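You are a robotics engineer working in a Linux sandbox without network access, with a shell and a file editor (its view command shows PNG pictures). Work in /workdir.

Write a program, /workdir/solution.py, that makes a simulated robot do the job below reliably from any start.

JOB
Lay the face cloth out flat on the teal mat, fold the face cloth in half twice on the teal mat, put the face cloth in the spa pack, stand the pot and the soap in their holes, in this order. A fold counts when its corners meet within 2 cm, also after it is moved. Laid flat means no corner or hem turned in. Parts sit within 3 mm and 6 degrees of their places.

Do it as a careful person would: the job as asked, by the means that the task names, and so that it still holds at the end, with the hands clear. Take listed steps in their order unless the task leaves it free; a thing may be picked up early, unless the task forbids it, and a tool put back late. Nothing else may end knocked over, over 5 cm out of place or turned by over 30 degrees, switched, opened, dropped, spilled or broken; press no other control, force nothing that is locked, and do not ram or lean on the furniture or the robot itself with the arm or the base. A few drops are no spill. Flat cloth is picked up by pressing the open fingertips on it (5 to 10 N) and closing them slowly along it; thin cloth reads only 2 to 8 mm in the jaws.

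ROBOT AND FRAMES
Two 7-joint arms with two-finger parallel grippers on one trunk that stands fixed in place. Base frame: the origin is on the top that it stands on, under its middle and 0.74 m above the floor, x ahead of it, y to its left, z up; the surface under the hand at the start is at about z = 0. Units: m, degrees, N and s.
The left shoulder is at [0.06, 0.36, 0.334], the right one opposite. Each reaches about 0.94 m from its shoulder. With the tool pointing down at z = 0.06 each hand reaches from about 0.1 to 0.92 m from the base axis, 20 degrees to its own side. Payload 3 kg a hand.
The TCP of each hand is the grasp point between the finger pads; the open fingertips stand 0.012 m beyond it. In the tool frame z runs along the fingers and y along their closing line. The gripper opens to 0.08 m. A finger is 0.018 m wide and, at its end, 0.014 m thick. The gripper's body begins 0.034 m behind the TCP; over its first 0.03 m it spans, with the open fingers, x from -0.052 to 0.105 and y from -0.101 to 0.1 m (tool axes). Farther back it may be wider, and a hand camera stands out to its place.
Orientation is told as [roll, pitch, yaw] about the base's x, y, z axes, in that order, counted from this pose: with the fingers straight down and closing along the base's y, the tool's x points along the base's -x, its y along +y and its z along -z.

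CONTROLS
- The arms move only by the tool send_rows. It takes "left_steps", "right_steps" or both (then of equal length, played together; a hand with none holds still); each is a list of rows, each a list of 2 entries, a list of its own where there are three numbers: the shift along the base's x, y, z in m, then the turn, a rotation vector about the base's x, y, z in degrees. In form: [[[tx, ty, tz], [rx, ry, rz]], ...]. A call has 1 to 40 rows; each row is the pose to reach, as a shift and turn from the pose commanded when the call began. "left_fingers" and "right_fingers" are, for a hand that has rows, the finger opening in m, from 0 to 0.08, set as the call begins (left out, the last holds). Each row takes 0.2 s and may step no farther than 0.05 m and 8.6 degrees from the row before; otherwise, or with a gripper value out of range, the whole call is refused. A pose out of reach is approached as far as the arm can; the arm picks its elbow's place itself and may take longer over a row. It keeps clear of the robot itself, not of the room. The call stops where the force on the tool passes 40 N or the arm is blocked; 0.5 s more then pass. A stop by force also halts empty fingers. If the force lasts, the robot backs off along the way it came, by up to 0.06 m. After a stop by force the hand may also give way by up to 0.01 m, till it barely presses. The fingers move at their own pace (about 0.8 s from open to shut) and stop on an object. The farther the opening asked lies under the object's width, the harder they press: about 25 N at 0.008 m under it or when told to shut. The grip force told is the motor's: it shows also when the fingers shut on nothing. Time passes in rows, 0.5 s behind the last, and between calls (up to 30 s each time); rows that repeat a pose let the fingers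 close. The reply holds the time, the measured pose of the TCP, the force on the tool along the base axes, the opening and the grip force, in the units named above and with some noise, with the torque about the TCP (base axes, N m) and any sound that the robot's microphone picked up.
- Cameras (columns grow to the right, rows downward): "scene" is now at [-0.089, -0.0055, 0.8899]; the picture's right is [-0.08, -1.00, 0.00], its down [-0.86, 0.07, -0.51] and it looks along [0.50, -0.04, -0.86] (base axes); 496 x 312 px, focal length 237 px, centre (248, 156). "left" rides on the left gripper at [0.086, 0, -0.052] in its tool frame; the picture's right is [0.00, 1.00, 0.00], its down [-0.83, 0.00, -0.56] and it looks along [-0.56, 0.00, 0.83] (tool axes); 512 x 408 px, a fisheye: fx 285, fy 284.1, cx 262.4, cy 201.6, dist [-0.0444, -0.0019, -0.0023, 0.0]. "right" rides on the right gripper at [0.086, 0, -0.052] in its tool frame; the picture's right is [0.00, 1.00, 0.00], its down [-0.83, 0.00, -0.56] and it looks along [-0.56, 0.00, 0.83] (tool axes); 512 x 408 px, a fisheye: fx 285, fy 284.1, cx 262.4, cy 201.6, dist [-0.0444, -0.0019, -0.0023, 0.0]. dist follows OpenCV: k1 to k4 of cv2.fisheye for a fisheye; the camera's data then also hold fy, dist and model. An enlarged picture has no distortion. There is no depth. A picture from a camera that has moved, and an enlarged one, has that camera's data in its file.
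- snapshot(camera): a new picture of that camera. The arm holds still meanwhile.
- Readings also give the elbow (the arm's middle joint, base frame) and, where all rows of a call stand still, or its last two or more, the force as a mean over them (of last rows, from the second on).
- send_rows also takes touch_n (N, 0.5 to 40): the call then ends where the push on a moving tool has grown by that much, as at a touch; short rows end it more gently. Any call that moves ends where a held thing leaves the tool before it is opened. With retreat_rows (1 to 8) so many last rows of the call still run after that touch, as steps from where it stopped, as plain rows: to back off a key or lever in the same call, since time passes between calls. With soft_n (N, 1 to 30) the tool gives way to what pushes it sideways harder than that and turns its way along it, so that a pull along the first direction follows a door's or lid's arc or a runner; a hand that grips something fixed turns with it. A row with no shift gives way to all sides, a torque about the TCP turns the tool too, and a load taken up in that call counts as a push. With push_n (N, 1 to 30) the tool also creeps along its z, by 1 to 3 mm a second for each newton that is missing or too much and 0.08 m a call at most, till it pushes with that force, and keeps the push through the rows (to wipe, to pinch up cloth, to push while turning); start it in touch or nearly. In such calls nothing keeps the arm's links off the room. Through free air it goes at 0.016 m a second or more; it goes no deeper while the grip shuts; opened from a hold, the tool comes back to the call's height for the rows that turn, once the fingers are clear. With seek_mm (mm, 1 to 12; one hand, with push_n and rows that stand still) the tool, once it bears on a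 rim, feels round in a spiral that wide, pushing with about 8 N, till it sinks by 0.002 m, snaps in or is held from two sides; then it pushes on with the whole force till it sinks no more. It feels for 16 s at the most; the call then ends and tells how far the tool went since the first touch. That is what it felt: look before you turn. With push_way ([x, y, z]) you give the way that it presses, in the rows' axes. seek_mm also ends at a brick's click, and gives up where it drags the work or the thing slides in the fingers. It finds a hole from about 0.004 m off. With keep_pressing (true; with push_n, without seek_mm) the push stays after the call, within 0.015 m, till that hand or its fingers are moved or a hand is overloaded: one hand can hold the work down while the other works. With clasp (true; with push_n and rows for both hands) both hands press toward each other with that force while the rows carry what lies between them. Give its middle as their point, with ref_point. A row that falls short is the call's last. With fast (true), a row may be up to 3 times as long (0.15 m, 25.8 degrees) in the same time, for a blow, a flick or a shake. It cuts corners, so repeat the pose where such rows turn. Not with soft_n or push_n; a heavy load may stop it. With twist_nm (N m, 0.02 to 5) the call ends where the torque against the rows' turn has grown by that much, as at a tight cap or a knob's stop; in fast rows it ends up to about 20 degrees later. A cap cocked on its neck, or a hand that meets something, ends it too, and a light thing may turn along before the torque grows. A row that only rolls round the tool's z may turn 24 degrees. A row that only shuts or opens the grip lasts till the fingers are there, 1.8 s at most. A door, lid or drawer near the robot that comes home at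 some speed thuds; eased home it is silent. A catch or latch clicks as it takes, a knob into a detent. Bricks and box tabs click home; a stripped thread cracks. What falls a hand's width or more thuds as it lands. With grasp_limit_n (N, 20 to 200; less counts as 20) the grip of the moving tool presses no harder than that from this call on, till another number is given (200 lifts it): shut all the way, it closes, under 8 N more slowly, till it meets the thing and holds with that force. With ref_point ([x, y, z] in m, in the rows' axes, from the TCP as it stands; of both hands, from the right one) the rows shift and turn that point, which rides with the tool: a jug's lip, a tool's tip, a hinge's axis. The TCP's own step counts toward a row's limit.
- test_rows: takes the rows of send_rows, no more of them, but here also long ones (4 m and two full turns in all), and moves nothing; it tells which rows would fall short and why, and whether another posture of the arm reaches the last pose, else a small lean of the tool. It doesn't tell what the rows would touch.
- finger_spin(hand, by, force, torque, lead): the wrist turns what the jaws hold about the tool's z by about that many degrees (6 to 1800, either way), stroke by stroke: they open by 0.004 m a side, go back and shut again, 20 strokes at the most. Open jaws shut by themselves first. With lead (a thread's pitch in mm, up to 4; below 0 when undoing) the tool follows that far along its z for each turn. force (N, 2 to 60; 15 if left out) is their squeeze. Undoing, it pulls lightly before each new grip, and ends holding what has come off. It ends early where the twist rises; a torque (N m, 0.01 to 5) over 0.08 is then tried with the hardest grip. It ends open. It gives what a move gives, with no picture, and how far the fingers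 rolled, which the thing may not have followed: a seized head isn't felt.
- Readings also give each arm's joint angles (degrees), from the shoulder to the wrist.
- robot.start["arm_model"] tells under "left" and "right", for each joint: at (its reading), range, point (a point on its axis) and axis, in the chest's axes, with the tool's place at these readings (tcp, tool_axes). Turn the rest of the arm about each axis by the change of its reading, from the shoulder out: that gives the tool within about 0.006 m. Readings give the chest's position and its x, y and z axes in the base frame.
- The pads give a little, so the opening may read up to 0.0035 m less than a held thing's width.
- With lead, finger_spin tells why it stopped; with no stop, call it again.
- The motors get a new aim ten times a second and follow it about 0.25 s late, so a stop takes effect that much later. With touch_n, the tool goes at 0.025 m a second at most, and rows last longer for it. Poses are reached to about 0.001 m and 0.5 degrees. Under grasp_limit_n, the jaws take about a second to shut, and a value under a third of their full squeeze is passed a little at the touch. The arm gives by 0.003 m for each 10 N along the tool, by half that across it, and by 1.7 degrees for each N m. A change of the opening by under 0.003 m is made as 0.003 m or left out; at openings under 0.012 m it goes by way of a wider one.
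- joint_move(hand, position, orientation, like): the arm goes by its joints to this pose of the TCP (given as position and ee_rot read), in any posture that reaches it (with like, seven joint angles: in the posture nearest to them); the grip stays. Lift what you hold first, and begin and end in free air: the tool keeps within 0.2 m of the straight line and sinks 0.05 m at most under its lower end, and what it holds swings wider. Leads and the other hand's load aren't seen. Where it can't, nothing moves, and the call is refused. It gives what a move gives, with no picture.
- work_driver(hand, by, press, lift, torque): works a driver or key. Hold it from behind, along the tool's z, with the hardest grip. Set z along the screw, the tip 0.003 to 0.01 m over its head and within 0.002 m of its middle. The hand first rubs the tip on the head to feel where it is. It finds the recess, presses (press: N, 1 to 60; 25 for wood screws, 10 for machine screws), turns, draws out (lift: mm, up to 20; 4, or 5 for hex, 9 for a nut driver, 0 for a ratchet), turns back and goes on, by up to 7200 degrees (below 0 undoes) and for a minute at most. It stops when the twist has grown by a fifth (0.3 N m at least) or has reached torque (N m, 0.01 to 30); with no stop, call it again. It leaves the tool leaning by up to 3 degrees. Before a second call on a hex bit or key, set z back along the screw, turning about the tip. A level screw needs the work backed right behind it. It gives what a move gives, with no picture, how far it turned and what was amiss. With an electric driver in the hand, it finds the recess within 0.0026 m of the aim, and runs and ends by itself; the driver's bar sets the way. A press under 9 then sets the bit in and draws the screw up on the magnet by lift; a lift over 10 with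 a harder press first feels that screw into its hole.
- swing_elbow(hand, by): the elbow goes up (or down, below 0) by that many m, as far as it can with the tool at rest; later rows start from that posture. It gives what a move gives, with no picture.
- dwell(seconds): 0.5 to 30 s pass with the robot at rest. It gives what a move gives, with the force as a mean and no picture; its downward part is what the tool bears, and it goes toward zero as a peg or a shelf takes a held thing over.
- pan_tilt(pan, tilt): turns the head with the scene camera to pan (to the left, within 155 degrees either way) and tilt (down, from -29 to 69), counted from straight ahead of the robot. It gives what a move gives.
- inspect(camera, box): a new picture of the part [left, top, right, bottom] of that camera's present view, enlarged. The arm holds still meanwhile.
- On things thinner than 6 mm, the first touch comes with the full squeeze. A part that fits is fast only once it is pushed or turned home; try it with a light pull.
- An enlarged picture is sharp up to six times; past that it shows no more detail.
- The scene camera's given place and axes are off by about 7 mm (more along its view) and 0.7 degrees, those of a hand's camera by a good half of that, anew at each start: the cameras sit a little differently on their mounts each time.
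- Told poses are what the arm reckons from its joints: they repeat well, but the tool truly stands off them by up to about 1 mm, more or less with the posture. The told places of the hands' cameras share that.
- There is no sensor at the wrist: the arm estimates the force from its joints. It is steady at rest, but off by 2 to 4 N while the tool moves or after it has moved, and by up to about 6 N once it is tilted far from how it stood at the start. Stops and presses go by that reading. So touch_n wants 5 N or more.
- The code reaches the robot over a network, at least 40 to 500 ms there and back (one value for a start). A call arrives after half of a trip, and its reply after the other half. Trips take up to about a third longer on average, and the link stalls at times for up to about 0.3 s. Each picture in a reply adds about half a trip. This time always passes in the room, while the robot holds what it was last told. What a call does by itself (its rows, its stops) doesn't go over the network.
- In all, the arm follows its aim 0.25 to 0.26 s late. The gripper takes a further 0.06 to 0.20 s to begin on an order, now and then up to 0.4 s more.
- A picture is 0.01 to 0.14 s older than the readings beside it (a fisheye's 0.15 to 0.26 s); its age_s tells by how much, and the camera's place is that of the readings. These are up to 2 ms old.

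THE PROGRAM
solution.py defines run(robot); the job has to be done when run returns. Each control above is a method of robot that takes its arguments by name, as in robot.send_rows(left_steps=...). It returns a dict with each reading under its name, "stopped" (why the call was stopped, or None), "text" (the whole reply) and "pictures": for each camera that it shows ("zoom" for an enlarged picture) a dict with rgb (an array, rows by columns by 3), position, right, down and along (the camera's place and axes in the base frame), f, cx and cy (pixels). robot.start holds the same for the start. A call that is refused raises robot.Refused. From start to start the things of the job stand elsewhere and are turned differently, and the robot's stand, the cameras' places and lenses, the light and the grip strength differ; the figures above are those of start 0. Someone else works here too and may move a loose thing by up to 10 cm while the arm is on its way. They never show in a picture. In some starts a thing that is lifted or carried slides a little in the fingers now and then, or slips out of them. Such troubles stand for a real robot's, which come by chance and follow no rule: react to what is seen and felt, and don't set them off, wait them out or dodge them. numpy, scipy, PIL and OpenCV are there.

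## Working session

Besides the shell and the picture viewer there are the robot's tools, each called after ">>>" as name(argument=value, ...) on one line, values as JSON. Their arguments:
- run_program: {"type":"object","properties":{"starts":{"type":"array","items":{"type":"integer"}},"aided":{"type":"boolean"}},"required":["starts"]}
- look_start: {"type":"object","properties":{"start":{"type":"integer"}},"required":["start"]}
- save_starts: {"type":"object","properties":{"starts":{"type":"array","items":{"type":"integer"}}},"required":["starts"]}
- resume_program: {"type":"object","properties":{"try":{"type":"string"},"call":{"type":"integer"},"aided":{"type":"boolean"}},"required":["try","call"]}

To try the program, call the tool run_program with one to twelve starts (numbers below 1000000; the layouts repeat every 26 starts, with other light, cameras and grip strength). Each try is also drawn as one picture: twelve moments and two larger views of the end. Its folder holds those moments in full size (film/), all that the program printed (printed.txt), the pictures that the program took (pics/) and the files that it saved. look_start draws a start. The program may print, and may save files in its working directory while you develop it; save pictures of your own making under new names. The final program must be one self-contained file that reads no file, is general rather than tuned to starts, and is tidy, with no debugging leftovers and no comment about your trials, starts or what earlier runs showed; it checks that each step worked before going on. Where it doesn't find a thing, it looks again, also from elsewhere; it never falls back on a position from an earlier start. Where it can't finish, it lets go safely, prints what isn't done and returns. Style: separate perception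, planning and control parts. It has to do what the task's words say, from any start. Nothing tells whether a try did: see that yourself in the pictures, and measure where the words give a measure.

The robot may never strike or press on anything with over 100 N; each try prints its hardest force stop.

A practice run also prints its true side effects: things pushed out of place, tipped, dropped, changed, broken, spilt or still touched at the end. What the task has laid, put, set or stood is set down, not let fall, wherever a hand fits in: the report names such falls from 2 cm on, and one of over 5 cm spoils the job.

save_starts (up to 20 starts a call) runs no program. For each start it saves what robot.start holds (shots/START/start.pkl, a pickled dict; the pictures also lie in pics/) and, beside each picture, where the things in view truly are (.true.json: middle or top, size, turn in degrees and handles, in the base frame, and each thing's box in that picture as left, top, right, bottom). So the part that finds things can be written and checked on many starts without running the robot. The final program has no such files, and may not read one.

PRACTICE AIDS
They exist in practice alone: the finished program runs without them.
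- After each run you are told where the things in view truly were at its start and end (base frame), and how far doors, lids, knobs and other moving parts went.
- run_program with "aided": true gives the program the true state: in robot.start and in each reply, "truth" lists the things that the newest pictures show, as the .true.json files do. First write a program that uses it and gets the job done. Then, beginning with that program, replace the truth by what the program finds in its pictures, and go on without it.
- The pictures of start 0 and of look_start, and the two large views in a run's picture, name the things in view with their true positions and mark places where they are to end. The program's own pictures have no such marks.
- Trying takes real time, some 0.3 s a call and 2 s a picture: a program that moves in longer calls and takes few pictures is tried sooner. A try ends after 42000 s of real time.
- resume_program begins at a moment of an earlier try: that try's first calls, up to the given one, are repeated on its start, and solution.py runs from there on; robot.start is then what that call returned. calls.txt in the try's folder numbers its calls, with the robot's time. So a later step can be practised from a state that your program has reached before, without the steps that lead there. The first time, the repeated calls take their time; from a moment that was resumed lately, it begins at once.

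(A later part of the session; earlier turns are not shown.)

```bash
cd /workdir; for d in runs/035_start*; do echo "== $d"; grep -E "VAR|STR|LAY|HNG|SETBACK" $d/log.txt | cut -c13-150; done
```

```text
== runs/035_start156
VAR fold1 3012 skew seen 2 true 3 slant 6 drag 60
STR final                  3012 top 17 side 1 bottom [65, 1] moving [-10, 5] still [-11, 8]
VAR fold2 over 5
LAY let go  top 58 at [81, 132] x [-12, 0, 4, -7] u [-7, 0, 9, -74] z [3, 4, 16, 39] S 84
LAY turned  top 35 at [70, 70] x [-10, 0, 0, 4] u [-4, 0, -2, -8] z [3, 4, 14, 33] S 14
LAY ready   top 35 at [70, 70] x [-10, 0, 0, 4] u [-4, 0, -2, -8] z [3, 4, 14, 33] S 14
VAR stow along 45 slew 0
HNG pinched w 15.6 x [23, 35, 37, 30] u [72, 77, 83, 60] z [-23, -22, -16, 14]
HNG hung    w 14.6 x [34, 44, 44, 43] u [-23, -9, -4, 31] z [-93, -92, -95, -72]
HNG rim     w 14.6 x [40, 52, 51, 47] u [24, 32, 41, 39] z [-74, -81, -83, -64]
HNG drawn   w 14.6 x [42, 56, 57, 53] u [61, 60, 71, 54] z [-28, -28, -21, -4]
LAY stowed  top 45 at [80, 56] x [-14, 0, -4, -5] u [-2, 0, 12, -4] z [7, 7, 13, 25] S 17
== runs/035_start157
VAR fold1 3012 skew seen 0 true 2 slant 9 drag 60
STR final                  3012 top 16 side 1 bottom [67, 1] moving [-5, 6] still [-7, 9]
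VAR fold2 over 8
LAY let go  top 64 at [79, 137] x [-8, 0, 3, 0] u [-8, 0, 2, -81] z [3, 6, 17, 28] S 83
LAY turned  top 60 at [68, 68] x [-8, 0, 2, 6] u [-7, 0, 3, -69] z [3, 6, 45, 27] S 72
LAY ready   top 60 at [68, 68] x [-8, 0, 2, 6] u [-7, 0, 3, -69] z [3, 6, 45, 27] S 72
== runs/035_start158
VAR fold1 3012 skew seen 4 true 6 slant 12 drag 60
STR final                  3012 top 16 side 1 bottom [65, 4] moving [-11, 11] still [-10, 14]
VAR fold2 over 5
LAY let go  top 38 at [82, 136] x [-10, 0, 2, -5] u [-13, 0, 1, -11] z [3, 3, 17, 23] S 18
LAY turned  top 38 at [74, 80] x [-11, 0, 1, -6] u [-12, 0, 1, -10] z [3, 4, 16, 22] S 18
LAY ready   top 38 at [75, 80] x [-11, 0, 1, -6] u [-12, 0, 1, -10] z [3, 4, 16, 22] S 18
VAR stow along 35 slew 0
HNG pinched w 16.6 x [31, 43, 45, 37] u [73, 84, 84, 70] z [-20, -20, -4, 0]
HNG hung    w 14.4 x [38, 53, 54, 54] u [-11, -11, 9, 20] z [-106, -101, -95, -68]
HNG rim     w 14.4 x [44, 58, 58, 55] u [27, 29, 40, 34] z [-97, -95, -84, -63]
HNG drawn   w 14.4 x [50, 68, 68, 61] u [70, 69, 69, 53] z [-28, -28, -18, -12]
LAY stowed  top 45 at [75, 72] x [-18, 0, -1, -1] u [-4, 0, 0, -17] z [7, 7, 17, 23] S 21
== runs/035_start159
SETBACK the fingers lost their hold
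SETBACK the cloth does not lie flat
== runs/035_start160
VAR fold1 3012 skew seen 12 true 12 slant 9 drag 60
STR final                  3012 top 17 side 1 bottom [67, 6] moving [-6, 13] still [-6, 14]
VAR fold2 over 5
LAY let go  top 34 at [77, 135] x [-7, 0, 3, 3] u [-12, 0, 2, -8] z [3, 5, 14, 19] S 17
LAY turned  top 34 at [71, 75] x [-7, 0, 3, 4] u [-13, 0, 1, -8] z [3, 5, 13, 19] S 17
LAY ready   top 34 at [72, 74] x [-7, 0, 3, 4] u [-13, 0, 1, -8] z [3, 5, 13, 19] S 17
VAR stow along 45 slew 25
HNG pinched w 20.8 x [22, 30, 35, 36] u [75, 86, 85, 73] z [-20, -18, -6, -2]
HNG hung    w 14.6 x [34, 49, 48, 45] u [-14, -1, 15, 23] z [-106, -99, -93, -73]
HNG rim     w 14.6 x [34, 50, 49, 45] u [25, 29, 38, 38] z [-104, -96, -86, -68]
HNG drawn   w 14.3 x [46, 63, 62, 56] u [75, 72, 70, 57] z [-26, -26, -16, -10]
LAY stowed  top 41 at [77, 69] x [-16, 0, -1, -1] u [-2, 0, -2, -17] z [7, 7, 17, 22] S 22
== runs/035_start161
VAR fold1 3012 skew seen 5 true 5 slant 12 drag 60
STR final                  3012 top 19 side 1 bottom [66, 5] moving [-10, 11] still [-1, 12]
VAR fold2 over 8
LAY let go  top 32 at [76, 137] x [-2, 0, 0, -4] u [-11, 0, 0, -11] z [3, 6, 15, 21] S 12
LAY turned  top 32 at [76, 76] x [-2, 0, 0, -4] u [-11, 0, 0, -11] z [3, 6, 15, 21] S 12
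LAY ready   top 32 at [74, 78] x [-2, 0, 0, -4] u [-11, 0, 0, -11] z [3, 6, 15, 21] S 12
VAR stow along 35 slew 0
HNG pinched w 21.8 x [39, 42, 43, 38] u [74, 84, 84, 70] z [-20, -17, -7, -2]
HNG hung    w 14.6 x [54, 63, 59, 55] u [-15, -8, 4, 14] z [-106, -97, -92, -70]
HNG rim     w 14.6 x [57, 65, 61, 56] u [28, 31, 37, 35] z [-99, -91, -84, -65]
HNG drawn   w 14.3 x [63, 75, 65, 61] u [70, 65, 72, 58] z [-25, -25, -13, -9]
LAY stowed  top 43 at [83, 68] x [-12, 0, -11, -10] u [1, 0, 2, -14] z [8, 9, 21, 25] S 18
== runs/035_start162
SETBACK a pose is out of reach
SETBACK a pose is out of reach
SETBACK the cloth does not lie flat
== runs/035_start163
SETBACK the fingers lost their hold
SETBACK the cloth does not lie flat
== runs/035_start164
VAR fold1 3012 skew seen -4 true -3 slant 12 drag 90
STR final                  3012 top 17 side 1 bottom [64, 3] moving [-10, 8] still [-11, 9]
VAR fold2 over 5
LAY let go  top 59 at [79, 140] x [-10, 0, -4, 0] u [-8, 0, 0, -82] z [3, 4, 24, 33] S 82
LAY turned  top 50 at [72, 66] x [-11, 0, -3, 3] u [-6, 0, 0, -61] z [3, 5, 48, 31] S 62
LAY ready   top 50 at [72, 66] x [-11, 0, -3, 3] u [-6, 0, 0, -61] z [3, 5, 48, 31] S 62
== runs/035_start165
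SETBACK the fingers lost their hold
SETBACK the fingers lost their hold
SETBACK the cloth does not lie flat
== runs/035_start166
VAR fold1 3012 skew seen 2 true 4 slant 9 drag 90
STR final                  3012 top 18 side 1 bottom [67, 4] moving [-9, 8] still [-7, 12]
VAR fold2 over 5
LAY let go  top 33 at [82, 133] x [-8, 0, -2, -6] u [-10, 0, 7, -5] z [3, 6, 17, 21] S 18
LAY turned  top 33 at [76, 71] x [-8, 0, -2, -5] u [-10, 0, 7, -5] z [3, 6, 17, 21] S 18
LAY ready   top 33 at [76, 71] x [-8, 0, -2, -5] u [-10, 0, 7, -5] z [3, 6, 17, 21] S 18
VAR stow along 45 slew 0
HNG pinched w 15.7 x [26, 36, 35, 32] u [70, 77, 83, 67] z [-21, -18, -7, -3]
HNG hung    w 14.6 x [30, 47, 45, 48] u [-17, -10, 1, 14] z [-96, -92, -94, -69]
HNG rim     w 14.6 x [34, 49, 48, 48] u [23, 27, 39, 32] z [-86, -89, -86, -66]
HNG drawn   w 14.3 x [45, 61, 59, 52] u [63, 62, 71, 59] z [-28, -28, -16, -12]
LAY stowed  top 45 at [81, 60] x [-15, 0, -6, -9] u [-5, 0, 8, -6] z [7, 7, 19, 23] S 16
== runs/035_start168
VAR fold1 3012 skew seen 5 true 3 slant 12 drag 90
STR final                  3012 top 17 side 1 bottom [66, 6] moving [-13, 13] still [-3, 15]
VAR fold2 over 8
LAY let go  top 61 at [79, 135] x [-5, 0, 2, -10] u [-13, 0, 4, -80] z [3, 5, 17, 31] S 85
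LAY turned  top 49 at [70, 77] x [-4, 0, 3, 0] u [-14, 0, -3, -13] z [3, 5, 36, 37] S 14
LAY ready   top 49 at [70, 77] x [-4, 0, 3, 0] u [-14, 0, -3, -13] z [3, 5, 36, 37] S 14
VAR stow along 45 slew 25
HNG pinched w 14.3 x [29, 36, 39, 35] u [69, 81, 85, 65] z [-20, -19, -10, -2]
HNG hung    w 13.3 x [37, 51, 50, 44] u [3, 3, 14, 21] z [-106, -100, -93, -73]
HNG rim     w 13.3 x [38, 54, 54, 47] u [30, 30, 37, 34] z [-100, -94, -86, -68]
HNG drawn   w 13.3 x [49, 68, 68, 57] u [69, 64, 63, 54] z [-27, -27, -18, -10]
LAY stowed  top 46 at [77, 69] x [-20, 0, -1, -7] u [-3, 0, -1, -16] z [7, 7, 16, 24] S 21
```

```bash
cd /workdir; cat src/parts/a_head.py src/parts/c_cloth.py
```

```text
"""Lay the face cloth flat, fold it twice, put it in the spa pack, then stand the pot and the soap in it."""
import itertools
from contextlib import suppress
from dataclasses import dataclass, field, replace
from functools import cached_property

import cv2
import numpy as np
from scipy.ndimage import gaussian_filter1d, map_coordinates, maximum_filter1d
from scipy.optimize import least_squares
from scipy.spatial.transform import Rotation

# Sizes of the things, in metres. The first of two lengths runs along the thing's heading.
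MAT = 0.39
CLOTH = 0.30
LAYER = 0.006
TRAY, TRAY_RIM = (0.19, 0.21), 0.04
PACK, PACK_RIM = (0.286, 0.212), 0.035
BAY = (-0.038, 0.0)
INSERT_TOP, HOLE_FLOOR = 0.022, 0.008
LID = 0.009

HANDS = ('left', 'right')
SHOULDER = {'left': np.array([0.06, 0.36]), 'right': np.array([0.06, -0.36])}
WORKSPACE = ((0.12, 0.74), (-0.62, 0.72))


class Setback(Exception):
    """A step did not come off."""


# ======================================================================================
# Plane geometry
# ======================================================================================

def unit(degrees):
    return np.array([np.cos(np.radians(degrees)), np.sin(np.radians(degrees))])


def heading(vector):
    return float(np.degrees(np.arctan2(vector[1], vector[0])))


def length(vector):
    return float(np.linalg.norm(vector))


def direction(vector):
    return np.asarray(vector, float) / max(length(vector), 1e-9)


def left_of(vector):
    return np.array([-vector[1], vector[0]])


def nearest_turn(angle, target, period=360):
    """The angle, changed by whole periods to lie nearest to the target."""
    return target + (angle - target + period / 2) % period - period / 2


def raised(points, z):
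    points = np.asarray(points, float)
    return np.concatenate([points, np.broadcast_to(z, points.shape[:-1])[..., None]], -1)


@dataclass(frozen=True)
class Frame:
    """Where a thing stands, how it is turned, and the height of its foot."""
    centre: np.ndarray
    yaw: float = 0.0
    z: float = 0.0

    @property
    def axes(self):
        return np.array([unit(self.yaw), unit(self.yaw + 90)])

    def world(self, local):
        return self.centre + np.asarray(local, float) @ self.axes

    def local(self, world):
        return (np.asarray(world, float) - self.centre) @ self.axes.T

    def covers(self, point, size):
        return bool((np.abs(self.local(point)) < np.asarray(size) / 2).all())


def clearance(point, obstacles):
    return float(np.linalg.norm(obstacles - point, axis=1).min())


def box_corners(size):
    return np.array([(1, 1), (-1, 1), (-1, -1), (1, -1)]) * np.asarray(size) / 2


def box_outline(size, at=(0, 0), margin=0.003, step=0.003):
    """Points along the sides of a rectangle, and their outward normals."""
    points, normals = [], []
    corners = box_corners(size) + at
    for a, b in zip(corners, np.roll(corners, -1, 0)):
        along = np.arange(margin, length(b - a) - margin + 1e-9, step)
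        points += [a + direction(b - a) * s for s in along]
        normals += [-left_of(direction(b - a))] * len(along)
    return np.array(points), np.array(normals)


def round_outline(diameter, at=(0, 0)):
    normals = np.array([unit(angle) for angle in range(0, 360, 6)])
    return normals * diameter / 2 + at, normals


def enclosing_box(points):
    """The smallest rectangle round the points, as a frame along its longer side, and its size."""
    centre, size, angle = cv2.minAreaRect(np.asarray(points, np.float32) * 1000)
    if size[0] < size[1]:
        size, angle = size[::-1], angle + 90
    return Frame(np.array(centre) / 1000, angle), np.array(size) / 1000


@dataclass(frozen=True)
class Part:
    """A thing that is to stand in a hole of the pack. The jaw line, from the pack's heading, has room there."""
    name: str
    colour: str
    size: tuple
    height: float
    hole: tuple
    hole_size: tuple
    jaw_line: float

    @property
    def is_round(self):
        return self.size[0] == self.size[1]

    def outline(self):
        return round_outline(self.size[0]) if self.is_round else box_outline(self.size, step=0.002)

    def hole_outline(self):
        if self.is_round:
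            return round_outline(self.hole_size[0], self.hole)
        return box_outline(self.hole_size, self.hole, step=0.002)


POT = Part('pot', 'blue', (0.035, 0.035), 0.032, (0.1033, -0.0516), (0.039, 0.039), 90)
SOAP = Part('soap', 'yellow', (0.033, 0.085), 0.027, (0.1033, 0.036), (0.037, 0.089), 0)


# ---- the cloth ----

@dataclass
class Corner:
    point: np.ndarray
    angle: float
    index: int


class Outline:
    """The cloth's outline from above: evenly spaced points, counter-clockwise."""
    STEP = 0.001

    def __init__(self, points, area):
        ring = gaussian_filter1d(points, 1.5, axis=0, mode='wrap')
        ring = np.vstack([ring, ring[:1]])
        way = np.concatenate([[0], np.cumsum(np.linalg.norm(np.diff(ring, axis=0), axis=1))])
        self.points = np.stack([np.interp(np.arange(0, way[-1], self.STEP), way, ring[:, i]) for i in (0, 1)], 1)
        self.area = area
        self.box, self.size = enclosing_box(self.points)

    def stretch(self, first, last):
        return self.points[np.arange(first, last + 1) % len(self.points)]

    def between(self, a, b):
        return self.stretch(a.index, a.index + (b.index - a.index) % len(self.points))

    def line(self, first, last):
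        points = self.stretch(first, last)
        along = np.linalg.svd(points - points.mean(0))[2][0]
        return points.mean(0), along * np.sign(along @ (points[-1] - points[0]))

    @cached_property
    def corners(self):
        """The sharp outward bends, each where the lines of its two hems cross."""
        ahead = np.roll(self.points, -22, 0) - self.points
        behind = self.points - np.roll(self.points, 22, 0)
        bend = (np.degrees(np.arctan2(*ahead.T[::-1]) - np.arctan2(*behind.T[::-1])) + 150) % 360 - 150
        peaks = (bend > 40) & (bend >= maximum_filter1d(bend, 51, mode='wrap'))
        corners = []
        for i in np.flatnonzero(peaks):
            (p, into), (q, out) = self.line(i - 30, i - 6), self.line(i + 6, i + 30)
            crossing = p + into * np.linalg.lstsq(np.stack([into, -out], 1), q - p, rcond=None)[0][0]
            point = crossing if length(crossing - self.points[i]) < 0.006 else self.points[i]
            corners.append(Corner(point, 180 - (heading(out) - heading(into)) % 360, i))
        return corners

    def bulge(self, a, b):
        """How far the outline strays from the straight line between two corners."""
        return float(np.abs((self.between(a, b) - a.point) @ left_of(direction(b.point - a.point))).max())

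    def ripple(self, a, b):
        """The size of the worst small kink in the hem between two corners."""
        hem = self.between(a, b)[8:-8] @ left_of(direction(b.point - a.point))
        return float(np.abs(hem - gaussian_filter1d(hem, 10, mode='nearest'))[8:-8].max()) if len(hem) > 30 else 0.0

    def depth(self, point):
        """How far inside the outline the point lies."""
        return cv2.pointPolygonTest(np.float32(self.points * 1000), (point * 1000).tolist(), True) / 1000

    def reach(self, point, way, width=0.009):
        """How far the cloth extends from the point along a direction, within a lane of that half-width."""
        lane = self.points[np.abs((self.points - point) @ left_of(way)) < width]
        along = (lane - point) @ way
        return float(np.median(along[along > along.max() - 0.012])) if len(lane) else 0.0


def find_cloth(views, z, grid=TABLE):
    """The outline of what all views that see a point take for cloth there, at that height."""
    points = raised(grid.xy, z)
    seen = np.array([view.sees(points) for view in views])
    pink = np.array([view.shows('pink', points) for view in views])
    blobs = grid.blobs(tidy((pink | ~seen).all(0) & seen.any(0), 5), 0.05 * CLOTH ** 2)
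    return Outline(*blobs[0]) if blobs else None


def cloth_in_tray(view, tray):
    outline = find_cloth([view], TRAY_RIM / 2, Grid.around(tray.centre, 0.24, 0.002))
    return outline if outline and tray.covers(outline.box.centre, TRAY) else None


def flat_corners(outline, slack=0.0):
    """The four corners, counter-clockwise, if the outline is that of the whole cloth lying flat."""
    corners = sorted(outline.corners, key=lambda corner: corner.angle)[:4]
    corners.sort(key=lambda corner: corner.index)
    if len(corners) < 4 or outline.area < 0.96 * CLOTH ** 2:
        return None
    for a, b in zip(corners, corners[1:] + corners[:1]):
        if abs(length(a.point - b.point) - CLOTH) > 0.0095 + slack or not 68 < a.angle < 100:
            return None
        if outline.bulge(a, b) > 0.016 or outline.ripple(a, b) > 0.002:
            return None
    return np.array([corner.point for corner in corners])


@dataclass
class Stack:
    """Folded cloth. Its frame's x points from the first crease to the hems, and its y along that crease."""
    outline: Outline
    frame: Frame
    views: list
    top: float

    @classmethod
    def seen(cls, views, near, yaw, layers):
        outline = find_cloth(views, (layers - 1) * LAYER + 0.002, Grid.around(near, 0.24, 0.001))
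        if outline is None:
            return None
        frame = Frame(outline.box.centre, nearest_turn(outline.box.yaw, yaw, 90))
        return cls(outline, frame, views, layers * LAYER - 0.001)

    def extent(self, axis, sign, lane):
        """How far the cloth reaches from the middle along one of its axes, in the lane at that offset."""
        start = self.frame.centre + self.frame.axes[1 - axis] * lane
        return self.outline.reach(start, self.frame.axes[axis] * sign, 0.006)

    def tip(self, side):
        """How far any layer reaches along the frame's axes, at the hems' corner on that side."""
        local = self.frame.local(self.outline.points) * (1, side)
        return local[local.sum(1) > local.sum(1).max() - 0.025].max(0) * (1, side)

    def ledge(self, axis, sign, lanes):
        """How far lower layers stick out from under the top one on that side, in those lanes."""
        way, aside = self.frame.axes[axis] * sign, self.frame.axes[1 - axis]
        rim = np.array([self.frame.centre + aside * lane + way * self.extent(axis, sign, lane) for lane in lanes])
        view = min(self.views, key=lambda view: length(view.place[:2] - rim.mean(0)))
        middle = raised(rim - way * 0.0185, self.top)
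        offsets, strength = view.steps(view.light, middle, np.tile(way, (len(rim), 1)), 0.0155)
        found = strength > 0.045
        return 0.0185 - float(np.median(offsets[found])) if found.mean() > 0.5 else 0.0


def check_strip(strip):
    """The cloth must be folded in half, hem on hem."""
    widths = [strip.extent(0, 1, lane) + strip.extent(0, -1, lane) for lane in (-0.12, 0.12)]
    if strip.outline.area > 0.545 * CLOTH ** 2 or not 0.29 < strip.outline.size[0] < 0.33 or max(widths) > 0.158:
        raise Setback('the corners do not meet after the first fold')


def check_square(square):
    """The cloth must be folded in four, corner on corner."""
    if square.outline.size[0] > 0.19:
        raise Setback('the corners do not meet after the second fold')


def check_in_bay(square, pack):
    bay = Frame(pack.world(BAY), pack.yaw)
    if np.abs(bay.local(square.outline.points)).max() > 0.11:
        raise Setback('the cloth does not lie within the bay')
```

```bash
cd /workdir; cat src/parts/d_plan.py
```

```text
# ======================================================================================
# Planning. A pose is (x, y, z, yaw, pitch, roll); a waypoint maps hands to poses; a path lists waypoints.
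# ======================================================================================

SAFE_HEIGHT = 0.10
FINGERTIP = 0.012
GRIP_HEIGHT = 0.0275
CARRY_HEIGHT = 0.046
X, Y = np.eye(2)


def pose(xy, z, yaw, pitch=0.0, roll=0.0):
    return np.array([*xy, z, yaw, pitch, roll])


PARKED = {'left': pose((0.44, 0.62), 0.29, 0), 'right': pose((0.56, -0.48), 0.29, 20)}


def solo(hand, *poses):
    return [{hand: each} for each in poses]


def at_height(waypoint, z):
    return {hand: np.array([*each[:2], z, *each[3:]]) for hand, each in waypoint.items()}


def at_least(waypoint, z):
    return {hand: np.array([*each[:2], max(each[2], z), *each[3:]]) for hand, each in waypoint.items()}


def natural_yaw(hand, xy, yaw, period=360):
    """The yaw, changed by whole periods to lie nearest to the middle of the wrist's range at that place."""
    return nearest_turn(yaw, heading(xy - SHOULDER[hand]) + (-45 if hand == 'left' else 45), period)


def abreast(middle, gap, z, line=90.0):
    """Both hands side by side on a line, closing across it, with their cameras outward."""
    half = unit(line) * gap / 2
    return {'left': pose(middle + half, z, line - 180), 'right': pose(middle - half, z, line)}


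def overhead(point, z, yaw, pitch=25):
    """The pose that puts the hand's camera above the point."""
    return pose(point + unit(yaw) * (unit(pitch) @ (0.086, -0.052)), z, yaw, pitch)


def interpolate(path, step, turn):
    """The path's waypoints after the first, filled in so that no hand steps or turns by more than that."""
    dense = []
    for a, b in zip(path, path[1:]):
        count = max(max(length((b[h] - a[h])[:3]) / step, np.abs(b[h] - a[h])[3:].sum() / turn) for h in a)
        count = int(np.ceil(count - 0.01))
        dense += [{h: a[h] + (b[h] - a[h]) * (i + 1) / count for h in a} for i in range(count)]
    return dense or path[-1:]


def orientation(each):
    return Rotation.from_euler('xyz', each[:2:-1], degrees=True)


def as_rows(waypoints, start):
    """The waypoints as the robot takes them: shifts and turns from the start."""
    return {f'{hand}_steps': [[(way[hand] - first)[:3].tolist(),
                               (orientation(way[hand]) * orientation(first).inv()).as_rotvec(degrees=True).tolist()]
                              for way in waypoints] for hand, first in start.items()}


# ---- the tray ----

def clearing_shift(tray, site):
    """A push, nearly square to the tray's left wall, that leaves the cloth room round the site."""
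    way = unit(np.clip(-73, tray.yaw - 198, tray.yaw - 162))
    rim = tray.world(box_outline(TRAY)[0]) - site + X * 0.02
    pushes = np.arange(0, 0.2, 0.002)
    return way * next((push for push in pushes if (np.abs(rim + way * push) > (0.21, 0.192)).any(1).all()), 0.2)


def shove_path(tray, shift):
    """Open fingers, flat against the tray's left wall from outside or from inside, move it by the shift."""
    out = tray.axes[0] * -np.sign(shift @ tray.axes[0])
    touch, shift = tray.world((TRAY[0] / 2 - 0.002, 0)) + out * 0.011, shift - out * 0.004
    return solo('left', *[pose(xy, 0.028, tray.yaw - 180)
                          for xy in (touch + out * 0.018, touch, touch + shift, touch + shift + out * 0.015)])


def tray_grip(tray, outline, side):
    """The spot on the cloth's corner in the tray's left near (side 1) or left far (side -1) angle."""
    points = np.minimum(tray.local(outline.points) * (1, side), np.array(TRAY) / 2)
    corner = points[np.argmax(points.sum(1))]
    return tray.world(np.minimum(corner - (0.022, 0.018), (0.046, 0.083)) * (1, side))


def aside_of(grip, other):
    """Where the left hand takes its corner, to make room for the right hand at the other one."""
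    way = left_of(direction(other - SHOULDER['right']))
    return grip + way * max(0.06, 0.19 - (grip - SHOULDER['right']) @ way)


# ---- laying the cloth out ----

@dataclass
class Hold:
    """Two spots at which to take the cloth, near the ends of what is taken for a hem."""
    left: np.ndarray
    right: np.ndarray
    inward: np.ndarray
    is_hem: bool

    @property
    def waypoint(self):
        span = self.left - self.right
        return abreast((self.left + self.right) / 2, length(span), 0, nearest_turn(heading(span), 90))

    @property
    def laying_way(self):
        """1 if the held hem is to end at the mat's far side, -1 at its near side."""
        return np.sign(self.inward @ left_of(self.left - self.right))


def spot_on_cloth(outline, ideal, jaw_line, opening):
    """The spot nearest to the ideal one at which both fingertips stand on the cloth."""
    tips = Frame(np.zeros(2), heading(jaw_line)).world(box_corners((opening, 0.018)))
    for shift in sorted(Grid.around(np.zeros(2), 0.04, 0.002).xy.reshape(-1, 2), key=length):
        if all(outline.depth(ideal + shift + tip) > 0.001 for tip in tips):
            return ideal + shift
    return ideal


def holds(outline, opening, avoid, jitter):
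    """Ways to take the cloth by two corners, those most like the ends of one hem first."""
    rated = []
    for a, b in itertools.permutations(outline.corners, 2):
        span = b.point - a.point
        inward = left_of(direction(span))
        if not 0.19 < length(span) < 0.37 or (outline.box.centre - a.point) @ inward < 0:
            continue
        flaw = (abs(a.angle - 88) + abs(b.angle - 88)) / 25 + abs(length(span) - CLOTH) / 0.02
        flaw += min(outline.bulge(a, b) / 0.015, 3)
        cost = flaw + 2 * abs(direction(span)[0]) + jitter()
        cost += 1.5 * sum(length(corner.point - spot) < 0.06 for corner in (a, b) for spot in avoid)
        rated.append((cost, flaw, a.point, b.point, inward))
    for _, flaw, a, b, inward in sorted(rated, key=lambda entry: entry[0]):
        along, inset = direction(b - a) * 0.016, inward * (0.003 + opening / 2)
        spots = [spot_on_cloth(outline, ideal, inward, opening) for ideal in (a + along + inset, b - along + inset)]
        if length(spots[0] - spots[1]) > 0.185:
            yield Hold(*sorted(spots, key=heading, reverse=True), inward, flaw < 2)


def lifting_path(hold, site):
    """Peel the cloth up by its held hem till it hangs at the side of the mat where the laying begins."""
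    span, middle = hold.left - hold.right, (hold.left + hold.right) / 2
    line = nearest_turn(heading(span), 90)
    return [abreast(middle, length(span), 0.06, line), abreast(middle + hold.inward * 0.15, length(span), 0.25, line),
            abreast(site - X * hold.laying_way * 0.2, length(span), 0.33)]


def laying_path(site, way, gap, inset, release):
    """Draw the hanging cloth over the mat, lowering it, so that it comes to lie round the site."""
    end = site + X * way * (CLOTH / 2 - inset - 0.012 - (release - 0.05) / 2)
    return [abreast(end - X * way * back, gap, z)
            for back, z in ((0.31, 0.33), (0.30, 0.29), (0.05, release + 0.013), (0, release))]


def loose_spots(outline, opening, jitter):
    """Spots at which one hand may take the cloth, far corners first."""
    middle = outline.box.centre
    for tip in sorted((corner.point for corner in outline.corners), key=lambda point: -point[0] - jitter()):
        inward = direction(middle - tip)
        yield spot_on_cloth(outline, tip + inward * (0.015 + opening / 2), inward, opening), inward
    for inward in (X, Y):
        yield spot_on_cloth(outline, middle, inward, opening), inward


def within_reach(hand, xy, z):
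    """The point, drawn towards the shoulder as far as a hand that points down at that height needs."""
    away = xy - SHOULDER[hand]
    return SHOULDER[hand] + direction(away) * min(length(away), 0.075 + np.sqrt(0.70 ** 2 - (z - 0.127) ** 2))


def draping_path(hand, start, site):
    """Let the cloth hang from one hand and draw it out on the mat."""
    yaw = natural_yaw(hand, site, start[3], 180)
    stations = (((start[:2] + site) / 2, 0.42), (site + X * 0.15, 0.45), (site + X * 0.15, 0.34), (site - X * 0.13, 0.05))
    return solo(hand, pose(within_reach(hand, start[:2], 0.26), max(start[2], 0.26), start[3]),
                *[pose(within_reach(hand, xy, z), z, yaw) for xy, z in stations])


# ---- folding and stowing it ----

def square_frame(corners):
    sides = np.roll(corners, -1, 0) - corners
    return Frame(corners.mean(0), np.mean([nearest_turn(heading(side), 0, 90) for side in sides]))


def skew(corners):
    """How far the near hem of the flat cloth lies to the left of the far one."""
    left, right = (corners[np.argsort(-side * corners[:, 1])[:2]] for side in (1, -1))
    along = direction(left.sum(0) - right.sum(0))
    return np.mean([np.sign(b[0] - a[0]) * (a - b) @ along for a, b in (left, right)])


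def crease_grips(outline, corners, way, side, bias=0.003):
    """Both hands at the middles of the flat cloth's side hems."""
    frame = square_frame(corners)
    local = frame.local(corners)
    grips = []
    for hand in (1, -1):
        middle = frame.world(local[local[:, 1] * hand > 0].mean(0) - hand * np.array([side * bias, 0.018]))
        out = frame.axes[1] * hand
        grips.append(middle - out * max(0.012 - outline.reach(middle, out), 0))
    return Hold(*grips, X, True).waypoint


def doubling_path(site, way, side, gap, slant, drag=0.025):
    """Lay the cloth down as it hangs double, its hems facing that way along x.

    It comes down at a slant, which leaves the lower layer longer at that side: the second fold uses this up.
    """
    ahead = unit(heading(X * way) - side * slant)
    ends = site - X * way * 0.06 + np.outer((1, -1), Y) * gap / 2
    lags = (ends @ ahead).max() - ends @ ahead
    path = []
    for stage in sorted({0.165, 0.14, 0.03, 0, 0.03 - lags.max(), -lags.max()}, reverse=True):
        hanging = np.maximum(stage + lags, 0)
        left, right = ends + np.outer(hanging + np.interp(stage, (0.03, 0.165), (0, drag)), ahead)
        heights, line = np.maximum(hanging + 0.011, 0.026 + hanging / 2), heading(left - right)
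        path.append({'left': pose(left, heights[0], line - 180), 'right': pose(right, heights[1], line)})
    return path


def second_fold(strip, side, opening, back=0.06, over=0.004, short=0.02, drift=0.006):
    """Take both layers at that end of the strip and turn them over onto its other end."""
    inset = over + opening / 2
    start = strip.frame.world(strip.tip(side) - (back, side * inset))
    end = strip.frame.world(strip.tip(-side) + (drift - back, side * (inset + opening / 2 + short)))
    arc = ((0, 0), (0.03, 0.04), (0.25, 0.09), (0.5, 0.11), (0.75, 0.095), (0.95, 0.06), (1, 0.045))
    yaw = nearest_turn(strip.frame.yaw, 0, 180)
    grip, *path = solo('left', *[pose(start + (end - start) * share, z, yaw) for share, z in arc])
    return grip, path


def smoothing_path(strip, side):
    """Open fingers stroke the turned half towards its end, which may have curled back."""
    yaw = nearest_turn(strip.frame.yaw + 90, -90, 180)
    start, end = (strip.frame.world(strip.tip(-side) + (-0.04, side * back)) for back in (0.10, 0.01))
    return solo('left', pose(start, 0.075, yaw), pose(start, 0.035, yaw), pose(end, 0.035, yaw), pose(end, 0.075, yaw))


def stowing(square, side, pack, along, inset, slew):
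    """Take all layers beside the second crease, which is on that side, and draw them in over the pack's far wall."""
    frame, crease = square.frame, square.extent(1, side, 0)
    start, yaw = frame.world((along, side * (crease - inset))), frame.yaw - 90 * (1 + side)
    peeled = start - frame.axes[1] * side * 0.06
    bay = Frame(pack.world(BAY), nearest_turn(pack.yaw, 0, 90))
    more = 0.042 - inset
    stations = ((0.138, 1, 0.175), (0.138, 1, 0.125 + more + along * 0.3), (0.09, 1, 0.108 + more / 2), (0.045, 1, 0.083),
                (-more / 2, 0.4, 0.058 - min(more, 0) * 0.7), (inset - 0.066 + min(more, 0) * 0.5, 0, 0.043 - min(more, 0) * 0.7),
                (inset - 0.066, 0, 0.033), (inset - 0.078, 0, 0.033))
    over, *draw, release = [pose(bay.world((x, side * (along * 0.5 + slew * share))), z, bay.yaw - 90) for x, share, z in stations]
    grip, *carry = solo('left', pose(start, 0, yaw), pose(start + (peeled - start) / 6, 0.06, yaw), pose(peeled, 0.12, yaw),
                        pose(peeled, 0.175, yaw), over)
    return grip, carry, solo('left', *draw), release[:2] - draw[-1][:2], bay.yaw + side * 90


# ---- the pot and the soap ----

def seating_yaw(pack, part):
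    return natural_yaw('left', pack.world(part.hole), pack.yaw + part.jaw_line - 90, 180)


def grasping_yaws(hand, part, frame, obstacles, opening, liked):
    """The two yaws at which the fingers fit best round the part, the one that points outward first."""
    def merit(yaw):
        tips = frame.centre + np.outer((1, -1), unit(yaw + 90)) * (opening / 2 + 0.007)
        return min(*(clearance(tip, obstacles) for tip in tips), 0.024) - abs(yaw - liked) * 1e-5

    yaw = max(liked + np.arange(-90, 90, 10), key=merit) if part.is_round else frame.yaw - 90
    yaw = nearest_turn(yaw, heading(frame.centre - SHOULDER[hand]), 180)
    return yaw, yaw + 180


def grasping_path(hand, frame, yaw):
    """The close look from above, the last look on the way down, and the grasp."""
    return solo(hand, overhead(frame.centre, frame.z + SAFE_HEIGHT, yaw), pose(frame.centre, frame.z + 0.06, yaw),
                pose(frame.centre, frame.z + GRIP_HEIGHT, yaw))


def carrying_path(hand, places, first_yaw, yaw):
    yaws = [first_yaw] + [yaw] * (len(places) - 1)
    return solo(hand, *[pose(xy, CARRY_HEIGHT + GRIP_HEIGHT, yaw) for xy, yaw in zip(places, yaws)])


def way_to_hole(pack, part, start):
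    """Places on the way to the part's hole that keep it from passing over the cloth or the other hole."""
    side = np.sign(pack.local(start)[1]) * 0.165
    if pack.covers(start, PACK):
        detour = []
    elif side * part.hole[1] > 0:
        detour = [(part.hole[0], side)]
    else:
        detour = [(0.185, side), (0.185, part.hole[1])]
    return [start, *pack.world([*detour, part.hole])]
```

```bash
cd /workdir; cat src/parts/f_job.py
```

```text
# ======================================================================================
# The job
# ======================================================================================

class ClothWork:
    """Takes the cloth from its tray to the pack."""
    ROUNDS = 4
    LAYS = 25

    def __init__(self, arms, lookout):
        self.arms, self.lookout = arms, lookout
        self.chance = np.random.default_rng(0)
        self.site = self.tray = self.pack = None
        self.tray_moved, self.tray_pushed = np.zeros(2), False
        self.last_held = []

    def choose_site(self):
        """A place near the mat's middle that leaves the fingers room beside the pack."""
        (x, y), self.pack = self.lookout.mat.centre, self.lookout.pack()
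        beside_pack = self.pack.world(box_corners(PACK))[:, 1].min() - 0.195
        self.site = np.array([x, np.clip(beside_pack, y - 0.02, y + 0.01)])

    def see_tray(self):
        """Find the tray and note how far the last push took it; gives the cloth's outline if it is in there."""
        before = self.tray
        self.tray, cloth = self.lookout.tray()
        if self.tray_pushed:
            self.tray_moved += self.tray.centre - before.centre
        self.tray_pushed = False
        return cloth

    def shove_tray(self, wanted, tolerance):
        """Move the tray till the shift that is still wanted is small; gives the cloth's outline if it is in there."""
        cloth = self.see_tray()
        for _ in range(3):
            shift = wanted()
            if length(shift) < tolerance:
                break
            path = shove_path(self.tray, shift)
            self.arms.visit('left', at_height(path[0], 0.065)['left'], 0.08)
            if not self.arms.feel_down(['left'], path[0]['left'][2]):
                self.tray_pushed = True
                self.lookout.last_seen['tray'] = replace(self.tray, centre=self.tray.centre + shift)
                with suppress(Setback):
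                    self.arms.move(path, 0.02)
            cloth = self.see_tray()
        return cloth

    def clear_tray(self):
        return self.shove_tray(lambda: clearing_shift(self.tray, self.site), 0.011)

    def restore_tray(self):
        if length(self.tray_moved) > 0.025:
            self.shove_tray(lambda: -self.tray_moved, 0.025)
        if length(self.tray_moved) > 0.045:
            raise Setback('the tray is not back in its place')

    def set_down(self):
        """Lay whatever the hands still hold of the cloth on the mat."""
        holding = [hand for hand in HANDS if self.arms.holds(hand)]
        if holding:
            hand, other = holding[0], HANDS[holding[0] == 'left']
            with suppress(Setback):
                self.arms.stay([other], 1, 0.05)
                self.arms.park([other])
            with suppress(Setback):
                self.drape(hand)

    def drape(self, hand):
        *lift, lay = draping_path(hand, self.arms.pose(hand), self.site)
        try:
            self.arms.carry(lift)
            self.arms.move([lay], 0.035)
        finally:
            self.let_go([hand])

    def let_go(self, hands, opening=0.05):
        self.arms.stay(hands, 1, opening)
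        self.last_held = [self.arms.pose(hand)[:2] for hand in hands]

    def stretch(self, widest):
        """Draw the hands apart till the cloth between them is taut; gives the gap to keep."""
        left, right = self.arms.where(HANDS).values()
        self.arms.move([abreast((left + right)[:2] / 2, widest, left[2])], 0.005, touch_n=6)
        return length((self.arms.pose('left') - self.arms.pose('right'))[:2]) - 0.004

    def lay(self, way, gap, inset, release):
        start, *path = laying_path(self.site, way, gap, inset, release)
        self.arms.carry([start])
        self.arms.move(path, 0.035)
        self.let_go(HANDS)

    def first_in_reach(self, paths):
        return next((path for path in paths if self.arms.can_follow(path)), None)

    def take_near_corner(self, near, far, opening):
        """The left hand takes the cloth's corner in the tray's near left angle, if it can reach it."""
        arms, tray = self.arms, self.tray
        arms.park(['right'])
        route = self.first_in_reach(arms.route({'left': pose(near, 0.02, tray.yaw + turn, pitch)})
                                    for turn, pitch in ((-90, 0), (90, 0), (-90, 20), (90, -15)))
        if route is None:
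            arms.park(['left'])
            return
        arms.travel(at_height(route[-1], 0.12), opening)
        outline = cloth_in_tray(arms.look('left'), tray)
        if outline is None or length(tray_grip(tray, outline, 1) - near) > 0.025:
            raise Setback('the cloth has moved')
        arms.pinch(route[-1], opening, inward=tray.centre)
        pulls = [[at_height(route[-1], 0.07), {'left': pose(aside_of(near, far), 0.10, tray.yaw - turn)}]
                 for turn in (110, 150, 190, 250)]
        arms.carry(self.first_in_reach(pulls) or pulls[0], 0.03)

    def take_far_corner(self, far, opening):
        arms, tray = self.arms, self.tray
        arms.travel({'right': pose(far - tray.axes[1] * 0.03, 0.16, tray.yaw + 90)}, opening)
        outline = cloth_in_tray(arms.look('right'), tray)
        if outline and length(tray_grip(tray, outline, -1) - far) < 0.04:
            far = tray_grip(tray, outline, -1)
        arms.pinch({'right': pose(far, 0, tray.yaw + 90)}, opening, inward=tray.centre)
        arms.carry([at_height(arms.where(['right']), 0.10)], 0.03)

    def lay_from_tray(self):
        """Take the two corners at the tray's left side, one after the other, and lay the cloth out."""
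        outline = self.clear_tray()
        if outline is None:
            raise Setback('the cloth is not in the tray')
        near, far = tray_grip(self.tray, outline, 1), tray_grip(self.tray, outline, -1)
        self.take_near_corner(near, far, 0.036)
        self.take_far_corner(far, 0.04)
        if not self.arms.holds('left'):
            self.set_down()
            return
        left, right = (each[:2] for each in self.arms.where(HANDS).values())
        middle, gap, line = (left + right) / 2, length(left - right), nearest_turn(heading(left - right), 150)
        self.arms.carry([abreast(middle + (0.03, 0.04), gap, 0.22, line - 15),
                         abreast(middle + (0.05, 0.08), gap, 0.34, max(90, line - 35)),
                         abreast(self.site - X * 0.14, gap, 0.34)])
        self.lay(1, self.stretch(0.29), 0.04, 0.065)

    def has_room(self, spot):
        walls = np.vstack([self.tray.world(box_outline(TRAY)[0]), self.pack.world(box_outline(PACK)[0])])
        return clearance(spot, walls) > 0.036

    def lay_again(self, outline, attempt):
        """Take the cloth by what looks like a hem and lay it anew; failing that, draw it out by one corner."""
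        arms, opening = self.arms, 0.036
        options = holds(outline, opening, self.last_held, lambda: self.chance.uniform(0, 0.3 * attempt))
        options = (hold for hold in options if self.has_room(hold.left) and self.has_room(hold.right))
        for hold in itertools.islice(options, 4 if outline.size[0] > 0.2 else 0):
            if arms.can_follow(arms.route(at_height(hold.waypoint, 0.02)) + lifting_path(hold, self.site)):
                self.last_held = [hold.left, hold.right]
                arms.pinch(hold.waypoint, opening, inward=outline.box.centre)
                hold = replace(hold, left=arms.pose('left')[:2], right=arms.pose('right')[:2])
                arms.carry(lifting_path(hold, self.site))
                gap = length(hold.left - hold.right) if hold.is_hem else self.stretch(0.31)
                self.lay(hold.laying_way, gap, 0.003 + opening / 2, 0.05)
                return
        self.draw_out(outline)

    def draw_out(self, outline, opening=0.036):
        for spot, inward in loose_spots(outline, opening, lambda: self.chance.uniform(0, 0.15)):
            hand = 'left' if spot[1] > self.site[1] - 0.12 else 'right'
            grip = {hand: pose(spot, 0.02, natural_yaw(hand, spot, heading(inward) - 90, 180))}
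            if self.has_room(spot):
                self.arms.make_way_for([hand])
                if self.arms.can_follow(self.arms.route(grip)):
                    self.arms.pinch(grip, opening, inward=outline.box.centre)
                    self.drape(hand)
                    return
        raise Setback('the cloth lies out of reach')

    def lies_on_site(self, corners):
        frame = square_frame(corners)
        return abs(frame.yaw) < 20 and all(self.lookout.mat.covers(corner, (MAT, MAT)) for corner in corners)

    def flatten(self, outline):
        """Lay the cloth out till it is seen to lie flat on the mat; gives its outline and corners."""
        areas = []
        for attempt in itertools.count():
            corners = outline and flat_corners(outline, 0.004 * (attempt > 3))
            if corners is not None and self.lies_on_site(corners):
                return outline, corners
            if attempt == self.LAYS:
                raise Setback('the cloth does not lie flat')
            areas.append(outline.area / CLOTH ** 2 if outline else 0)
            try:
                if outline is None or self.tray.covers(outline.box.centre, TRAY):
                    self.lay_from_tray()
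                elif len(areas) > 2 and areas[-1] < min(areas[-3] + 0.04, 0.6):
                    areas.clear()
                    self.draw_out(outline)
                else:
                    self.lay_again(outline, attempt)
            except Setback:
                self.set_down()
            outline = self.lookout.cloth(self.site)[0]

    def fold_once(self, outline, corners, way, side, slant, drag):
        grip = crease_grips(outline, corners, way, side)
        self.arms.pinch(grip, 0.04)
        hung, *lay = doubling_path(self.site, way, side, length((grip['left'] - grip['right'])[:2]), slant, drag)
        self.arms.carry([at_height(grip, 0.10), at_height(grip, 0.17), hung], 0.03)
        self.arms.move(lay, 0.025)
        self.let_go(HANDS)
        self.arms.shift(HANDS, (-0.05 * way, 0, 0.002))
        return self.see_strip(heading(X * way))

    def see_strip(self, yaw):
        outline, views = self.lookout.cloth(self.site)
        return Stack.seen(views, outline.box.centre, yaw, 2)

    def fold_twice(self, strip, side, opening=0.052, **kw):
        self.arms.park(['right'])
        grip, path = second_fold(strip, side, opening, **kw)
        self.arms.pinch(grip, opening, 10, least=0.0055)
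        self.arms.move(path, 0.02)
        self.let_go(['left'], opening + 0.018)
        self.smooth(strip, side)
        return self.lookout.stack(strip.frame.world((0, -side * 0.075)), strip.frame.yaw, 4)

    def smooth(self, strip, side):
        above, down, along, up = smoothing_path(strip, side)
        self.arms.travel(above)
        self.arms.move([down], 0.012, 0.04)
        self.arms.move([along], 0.006)
        self.arms.move([up])

    def stow(self, square, side, along, inset, slew):
        grip, carry, draw, release, yaw = stowing(square, side, self.pack, along, inset, slew)
        self.arms.pinch(grip, 0.08, 12, least=0.012)
        self.arms.carry(carry, 0.035)
        self.arms.move(draw, 0.015)
        self.arms.unpinch('left', 0.06, release)
        return self.lookout.stack(self.pack.world(BAY), yaw, 5)

    def carry_out(self):
        """Flatten, fold, fold and stow; whatever comes out badly sends the cloth back to the first step."""
        for turn in range(self.ROUNDS):
            flat = self.flatten(self.lookout.cloth(self.site)[0] if turn else None)
            try:
                strip = self.fold_once(*flat)
                check_strip(strip)
                square = self.fold_twice(strip)
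                check_square(square)
                stowed = self.stow(square)
                check_square(stowed)
                check_in_bay(stowed, self.pack)
                return
            except Setback as setback:
                trouble = setback
                self.set_down()
        raise trouble


class PartWork:
    """Stands the pot or the soap in its hole."""
    TRIES = 6

    def __init__(self, arms, lookout, part):
        self.arms, self.lookout, self.part = arms, lookout, part
        self.pack = None

    def obstacles(self):
        points = [self.pack.world(box_outline(PACK)[0])]
        if self.part is POT:
            with suppress(Setback):
                points.append(self.lookout.part(SOAP).world(SOAP.outline()[0]))
        return np.vstack(points)

    def choose_grasp(self, frame, obstacles, opening):
        liked = seating_yaw(self.pack, self.part)
        for hand in HANDS:
            self.arms.make_way_for([hand])
            for yaw in grasping_yaws(hand, self.part, frame, obstacles, opening, liked):
                first, *rest = grasping_path(hand, frame, yaw)
                if self.arms.can_follow(self.arms.route(first) + rest):
                    return hand, yaw
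        raise Setback(f'the {self.part.name} is out of reach')

    def pick(self, hand, frame, yaw, opening):
        """Grasp the part; gives how it is seen to sit in the fingers."""
        arms, part = self.arms, self.part
        arms.travel(grasping_path(hand, frame, yaw)[0])
        frame, share = fit_part([arms.look(hand)], part, frame)
        if not part.is_round:
            yaw = nearest_turn(frame.yaw - 90, yaw, 180)
        arms.move(grasping_path(hand, frame, yaw)[1:2], opening=opening)
        again, share_again = fit_part([arms.look(hand)], part, frame)
        if min(share, share_again) < 0.45 or length(again.centre - frame.centre) > 0.006:
            raise Setback(f'the {part.name} has moved')
        arms.feel_down([hand], frame.z + GRIP_HEIGHT)
        if arms.pose(hand)[2] > frame.z + GRIP_HEIGHT + 0.005:
            raise Setback(f'the fingers do not fit round the {part.name}')
        arms.stay([hand], 3, 0, grasp_limit_n=20)
        if abs(arms.width(hand) - part.size[0]) > 0.004:
            self.let_go(hand)
            raise Setback(f'the fingers missed the {part.name}')
        return self.lookout.held(hand, part)

    def sink(self):
        """Lower the part till it bears on something; gives how far it then stands above the hole's floor."""
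        seated = HOLE_FLOOR + GRIP_HEIGHT
        self.arms.feel_down(['left'], seated - 0.002)
        return self.arms.pose('left')[2] - seated

    def rub_in(self):
        """Press the part down and move it to and fro along the jaws, so that an end on the rim slips off."""
        here = self.arms.pose('left')
        self.arms.send(solo('left', *[here + (*unit(here[3]) * shift, 0, 0, 0, 0)
                                      for shift in (0, 0.002, 0.004, 0.002, -0.001, -0.004, -0.002, 0)]), push_n=6)

    def insert(self, grasped):
        arms, part = self.arms, self.part
        here, yaw = arms.pose('left'), seating_yaw(self.pack, part)
        places = way_to_hole(self.pack, part, here[:2])
        arms.carry(carrying_path('left', places, here[3], yaw), 0.03)
        held = self.lookout.held('left', part)
        slide = 0.0 if held is None or grasped is None else held[0] - grasped[0]
        goal = places[-1] - unit(yaw) * slide * (abs(slide) > 0.0025)
        arms.move(solo('left', pose(goal, 0.06, yaw)), 0.01)
        proud = self.sink()
        if proud > 0.009:
            arms.stay(['left'], 3, push_n=8, seek_mm=5)
            proud = self.sink()
        if proud > 0.003:
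            self.rub_in()
            proud = self.sink()
        if proud > 0.009:
            raise Setback(f'the {part.name} does not go into its hole')
        self.let_go('left')

    def let_go(self, hand):
        self.arms.stay([hand], 3, min(self.arms.width(hand) + 0.008, 0.08))
        self.arms.rise([hand], 0.04)
        self.lookout.last_seen[self.part.name] = Frame(self.arms.pose(hand)[:2])

    def set_on_mat(self, hand):
        """Set the held part down where the left hand takes it with ease."""
        here, handy = self.arms.pose(hand), self.lookout.mat.world((-0.08, 0.08))
        places = [here[:2], handy]
        if self.pack.covers(here[:2], PACK):
            places[1:] = way_to_hole(self.pack, self.part, handy)[-2::-1]
        try:
            self.arms.carry(carrying_path(hand, places, here[3], heading(handy - SHOULDER[hand])), 0.03)
        finally:
            self.arms.feel_down([hand], GRIP_HEIGHT - 0.005)
            self.let_go(hand)

    def is_seated(self):
        """Whether the part is seen at its hole and its top is felt to be as low as it belongs."""
        arms, part, pack = self.arms, self.part, self.pack
        hole, yaw = pack.world(part.hole), seating_yaw(pack, part)
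        frame, share = fit_part([self.lookout.close_up(hole, yaw)], part, Frame(hole, pack.yaw, HOLE_FLOOR))
        if share < 0.4 or length(frame.centre - hole) > 0.008:
            return False
        top = HOLE_FLOOR + part.height + FINGERTIP
        arms.move(solo('left', pose(hole, top + 0.025, yaw)), opening=0)
        touched = arms.feel_down(['left'], top - 0.004)
        felt = arms.pose('left')[2]
        arms.rise(['left'], 0.04)
        return touched and felt < top + 0.003

    def attempt(self):
        """One go at bringing the part home; tells whether it sits in its hole afterwards."""
        part = self.part
        self.pack = self.lookout.pack()
        obstacles, frame = self.obstacles(), self.lookout.part(part)
        at_hole = length(frame.centre - self.pack.world(part.hole)) < 0.008
        if at_hole and self.is_seated():
            return True
        if not at_hole:
            self.pack = self.lookout.hole(self.pack, part)
        in_pack = self.pack.covers(frame.centre, PACK)
        frame = replace(frame, z=max(frame.z, HOLE_FLOOR) if in_pack else 0.0)
        opening = part.size[0] + (0.01 if in_pack else 0.018)
        hand, yaw = self.choose_grasp(frame, obstacles, opening)
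        grasped = self.pick(hand, frame, yaw, opening)
        if hand == 'right' or at_hole:
            self.set_on_mat(hand)
            return False
        self.insert(grasped)
        return self.is_seated()

    def carry_out(self):
        trouble = Setback(f'the {self.part.name} does not sit in its hole')
        for _ in range(self.TRIES):
            try:
                if self.attempt():
                    return
            except Setback as setback:
                trouble = setback
                for hand in filter(self.arms.holds, HANDS):
                    with suppress(Setback):
                        self.set_on_mat(hand)
        raise trouble


def run(robot):
    arms = Arms(robot)
    lookout = Lookout(arms)
    cloth = ClothWork(arms, lookout)
    steps = [('find the mat', lookout.survey),
             ('find the pack', cloth.choose_site),
             ('lay out, fold and stow the cloth', cloth.carry_out),
             ('stand the pot in its hole', PartWork(arms, lookout, POT).carry_out),
             ('stand the soap in its hole', PartWork(arms, lookout, SOAP).carry_out)]
    for index, (name, step) in enumerate(steps):
        try:
            step()
        except Setback as setback:
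            print(f'Not done: {name} ({setback})')
            if index < 2:
                break
    for name, step in (('put the tray back', cloth.restore_tray), ('take the hands clear', arms.park)):
        try:
            step()
        except Setback as setback:
            print(f'Not done: {name} ({setback})')
```

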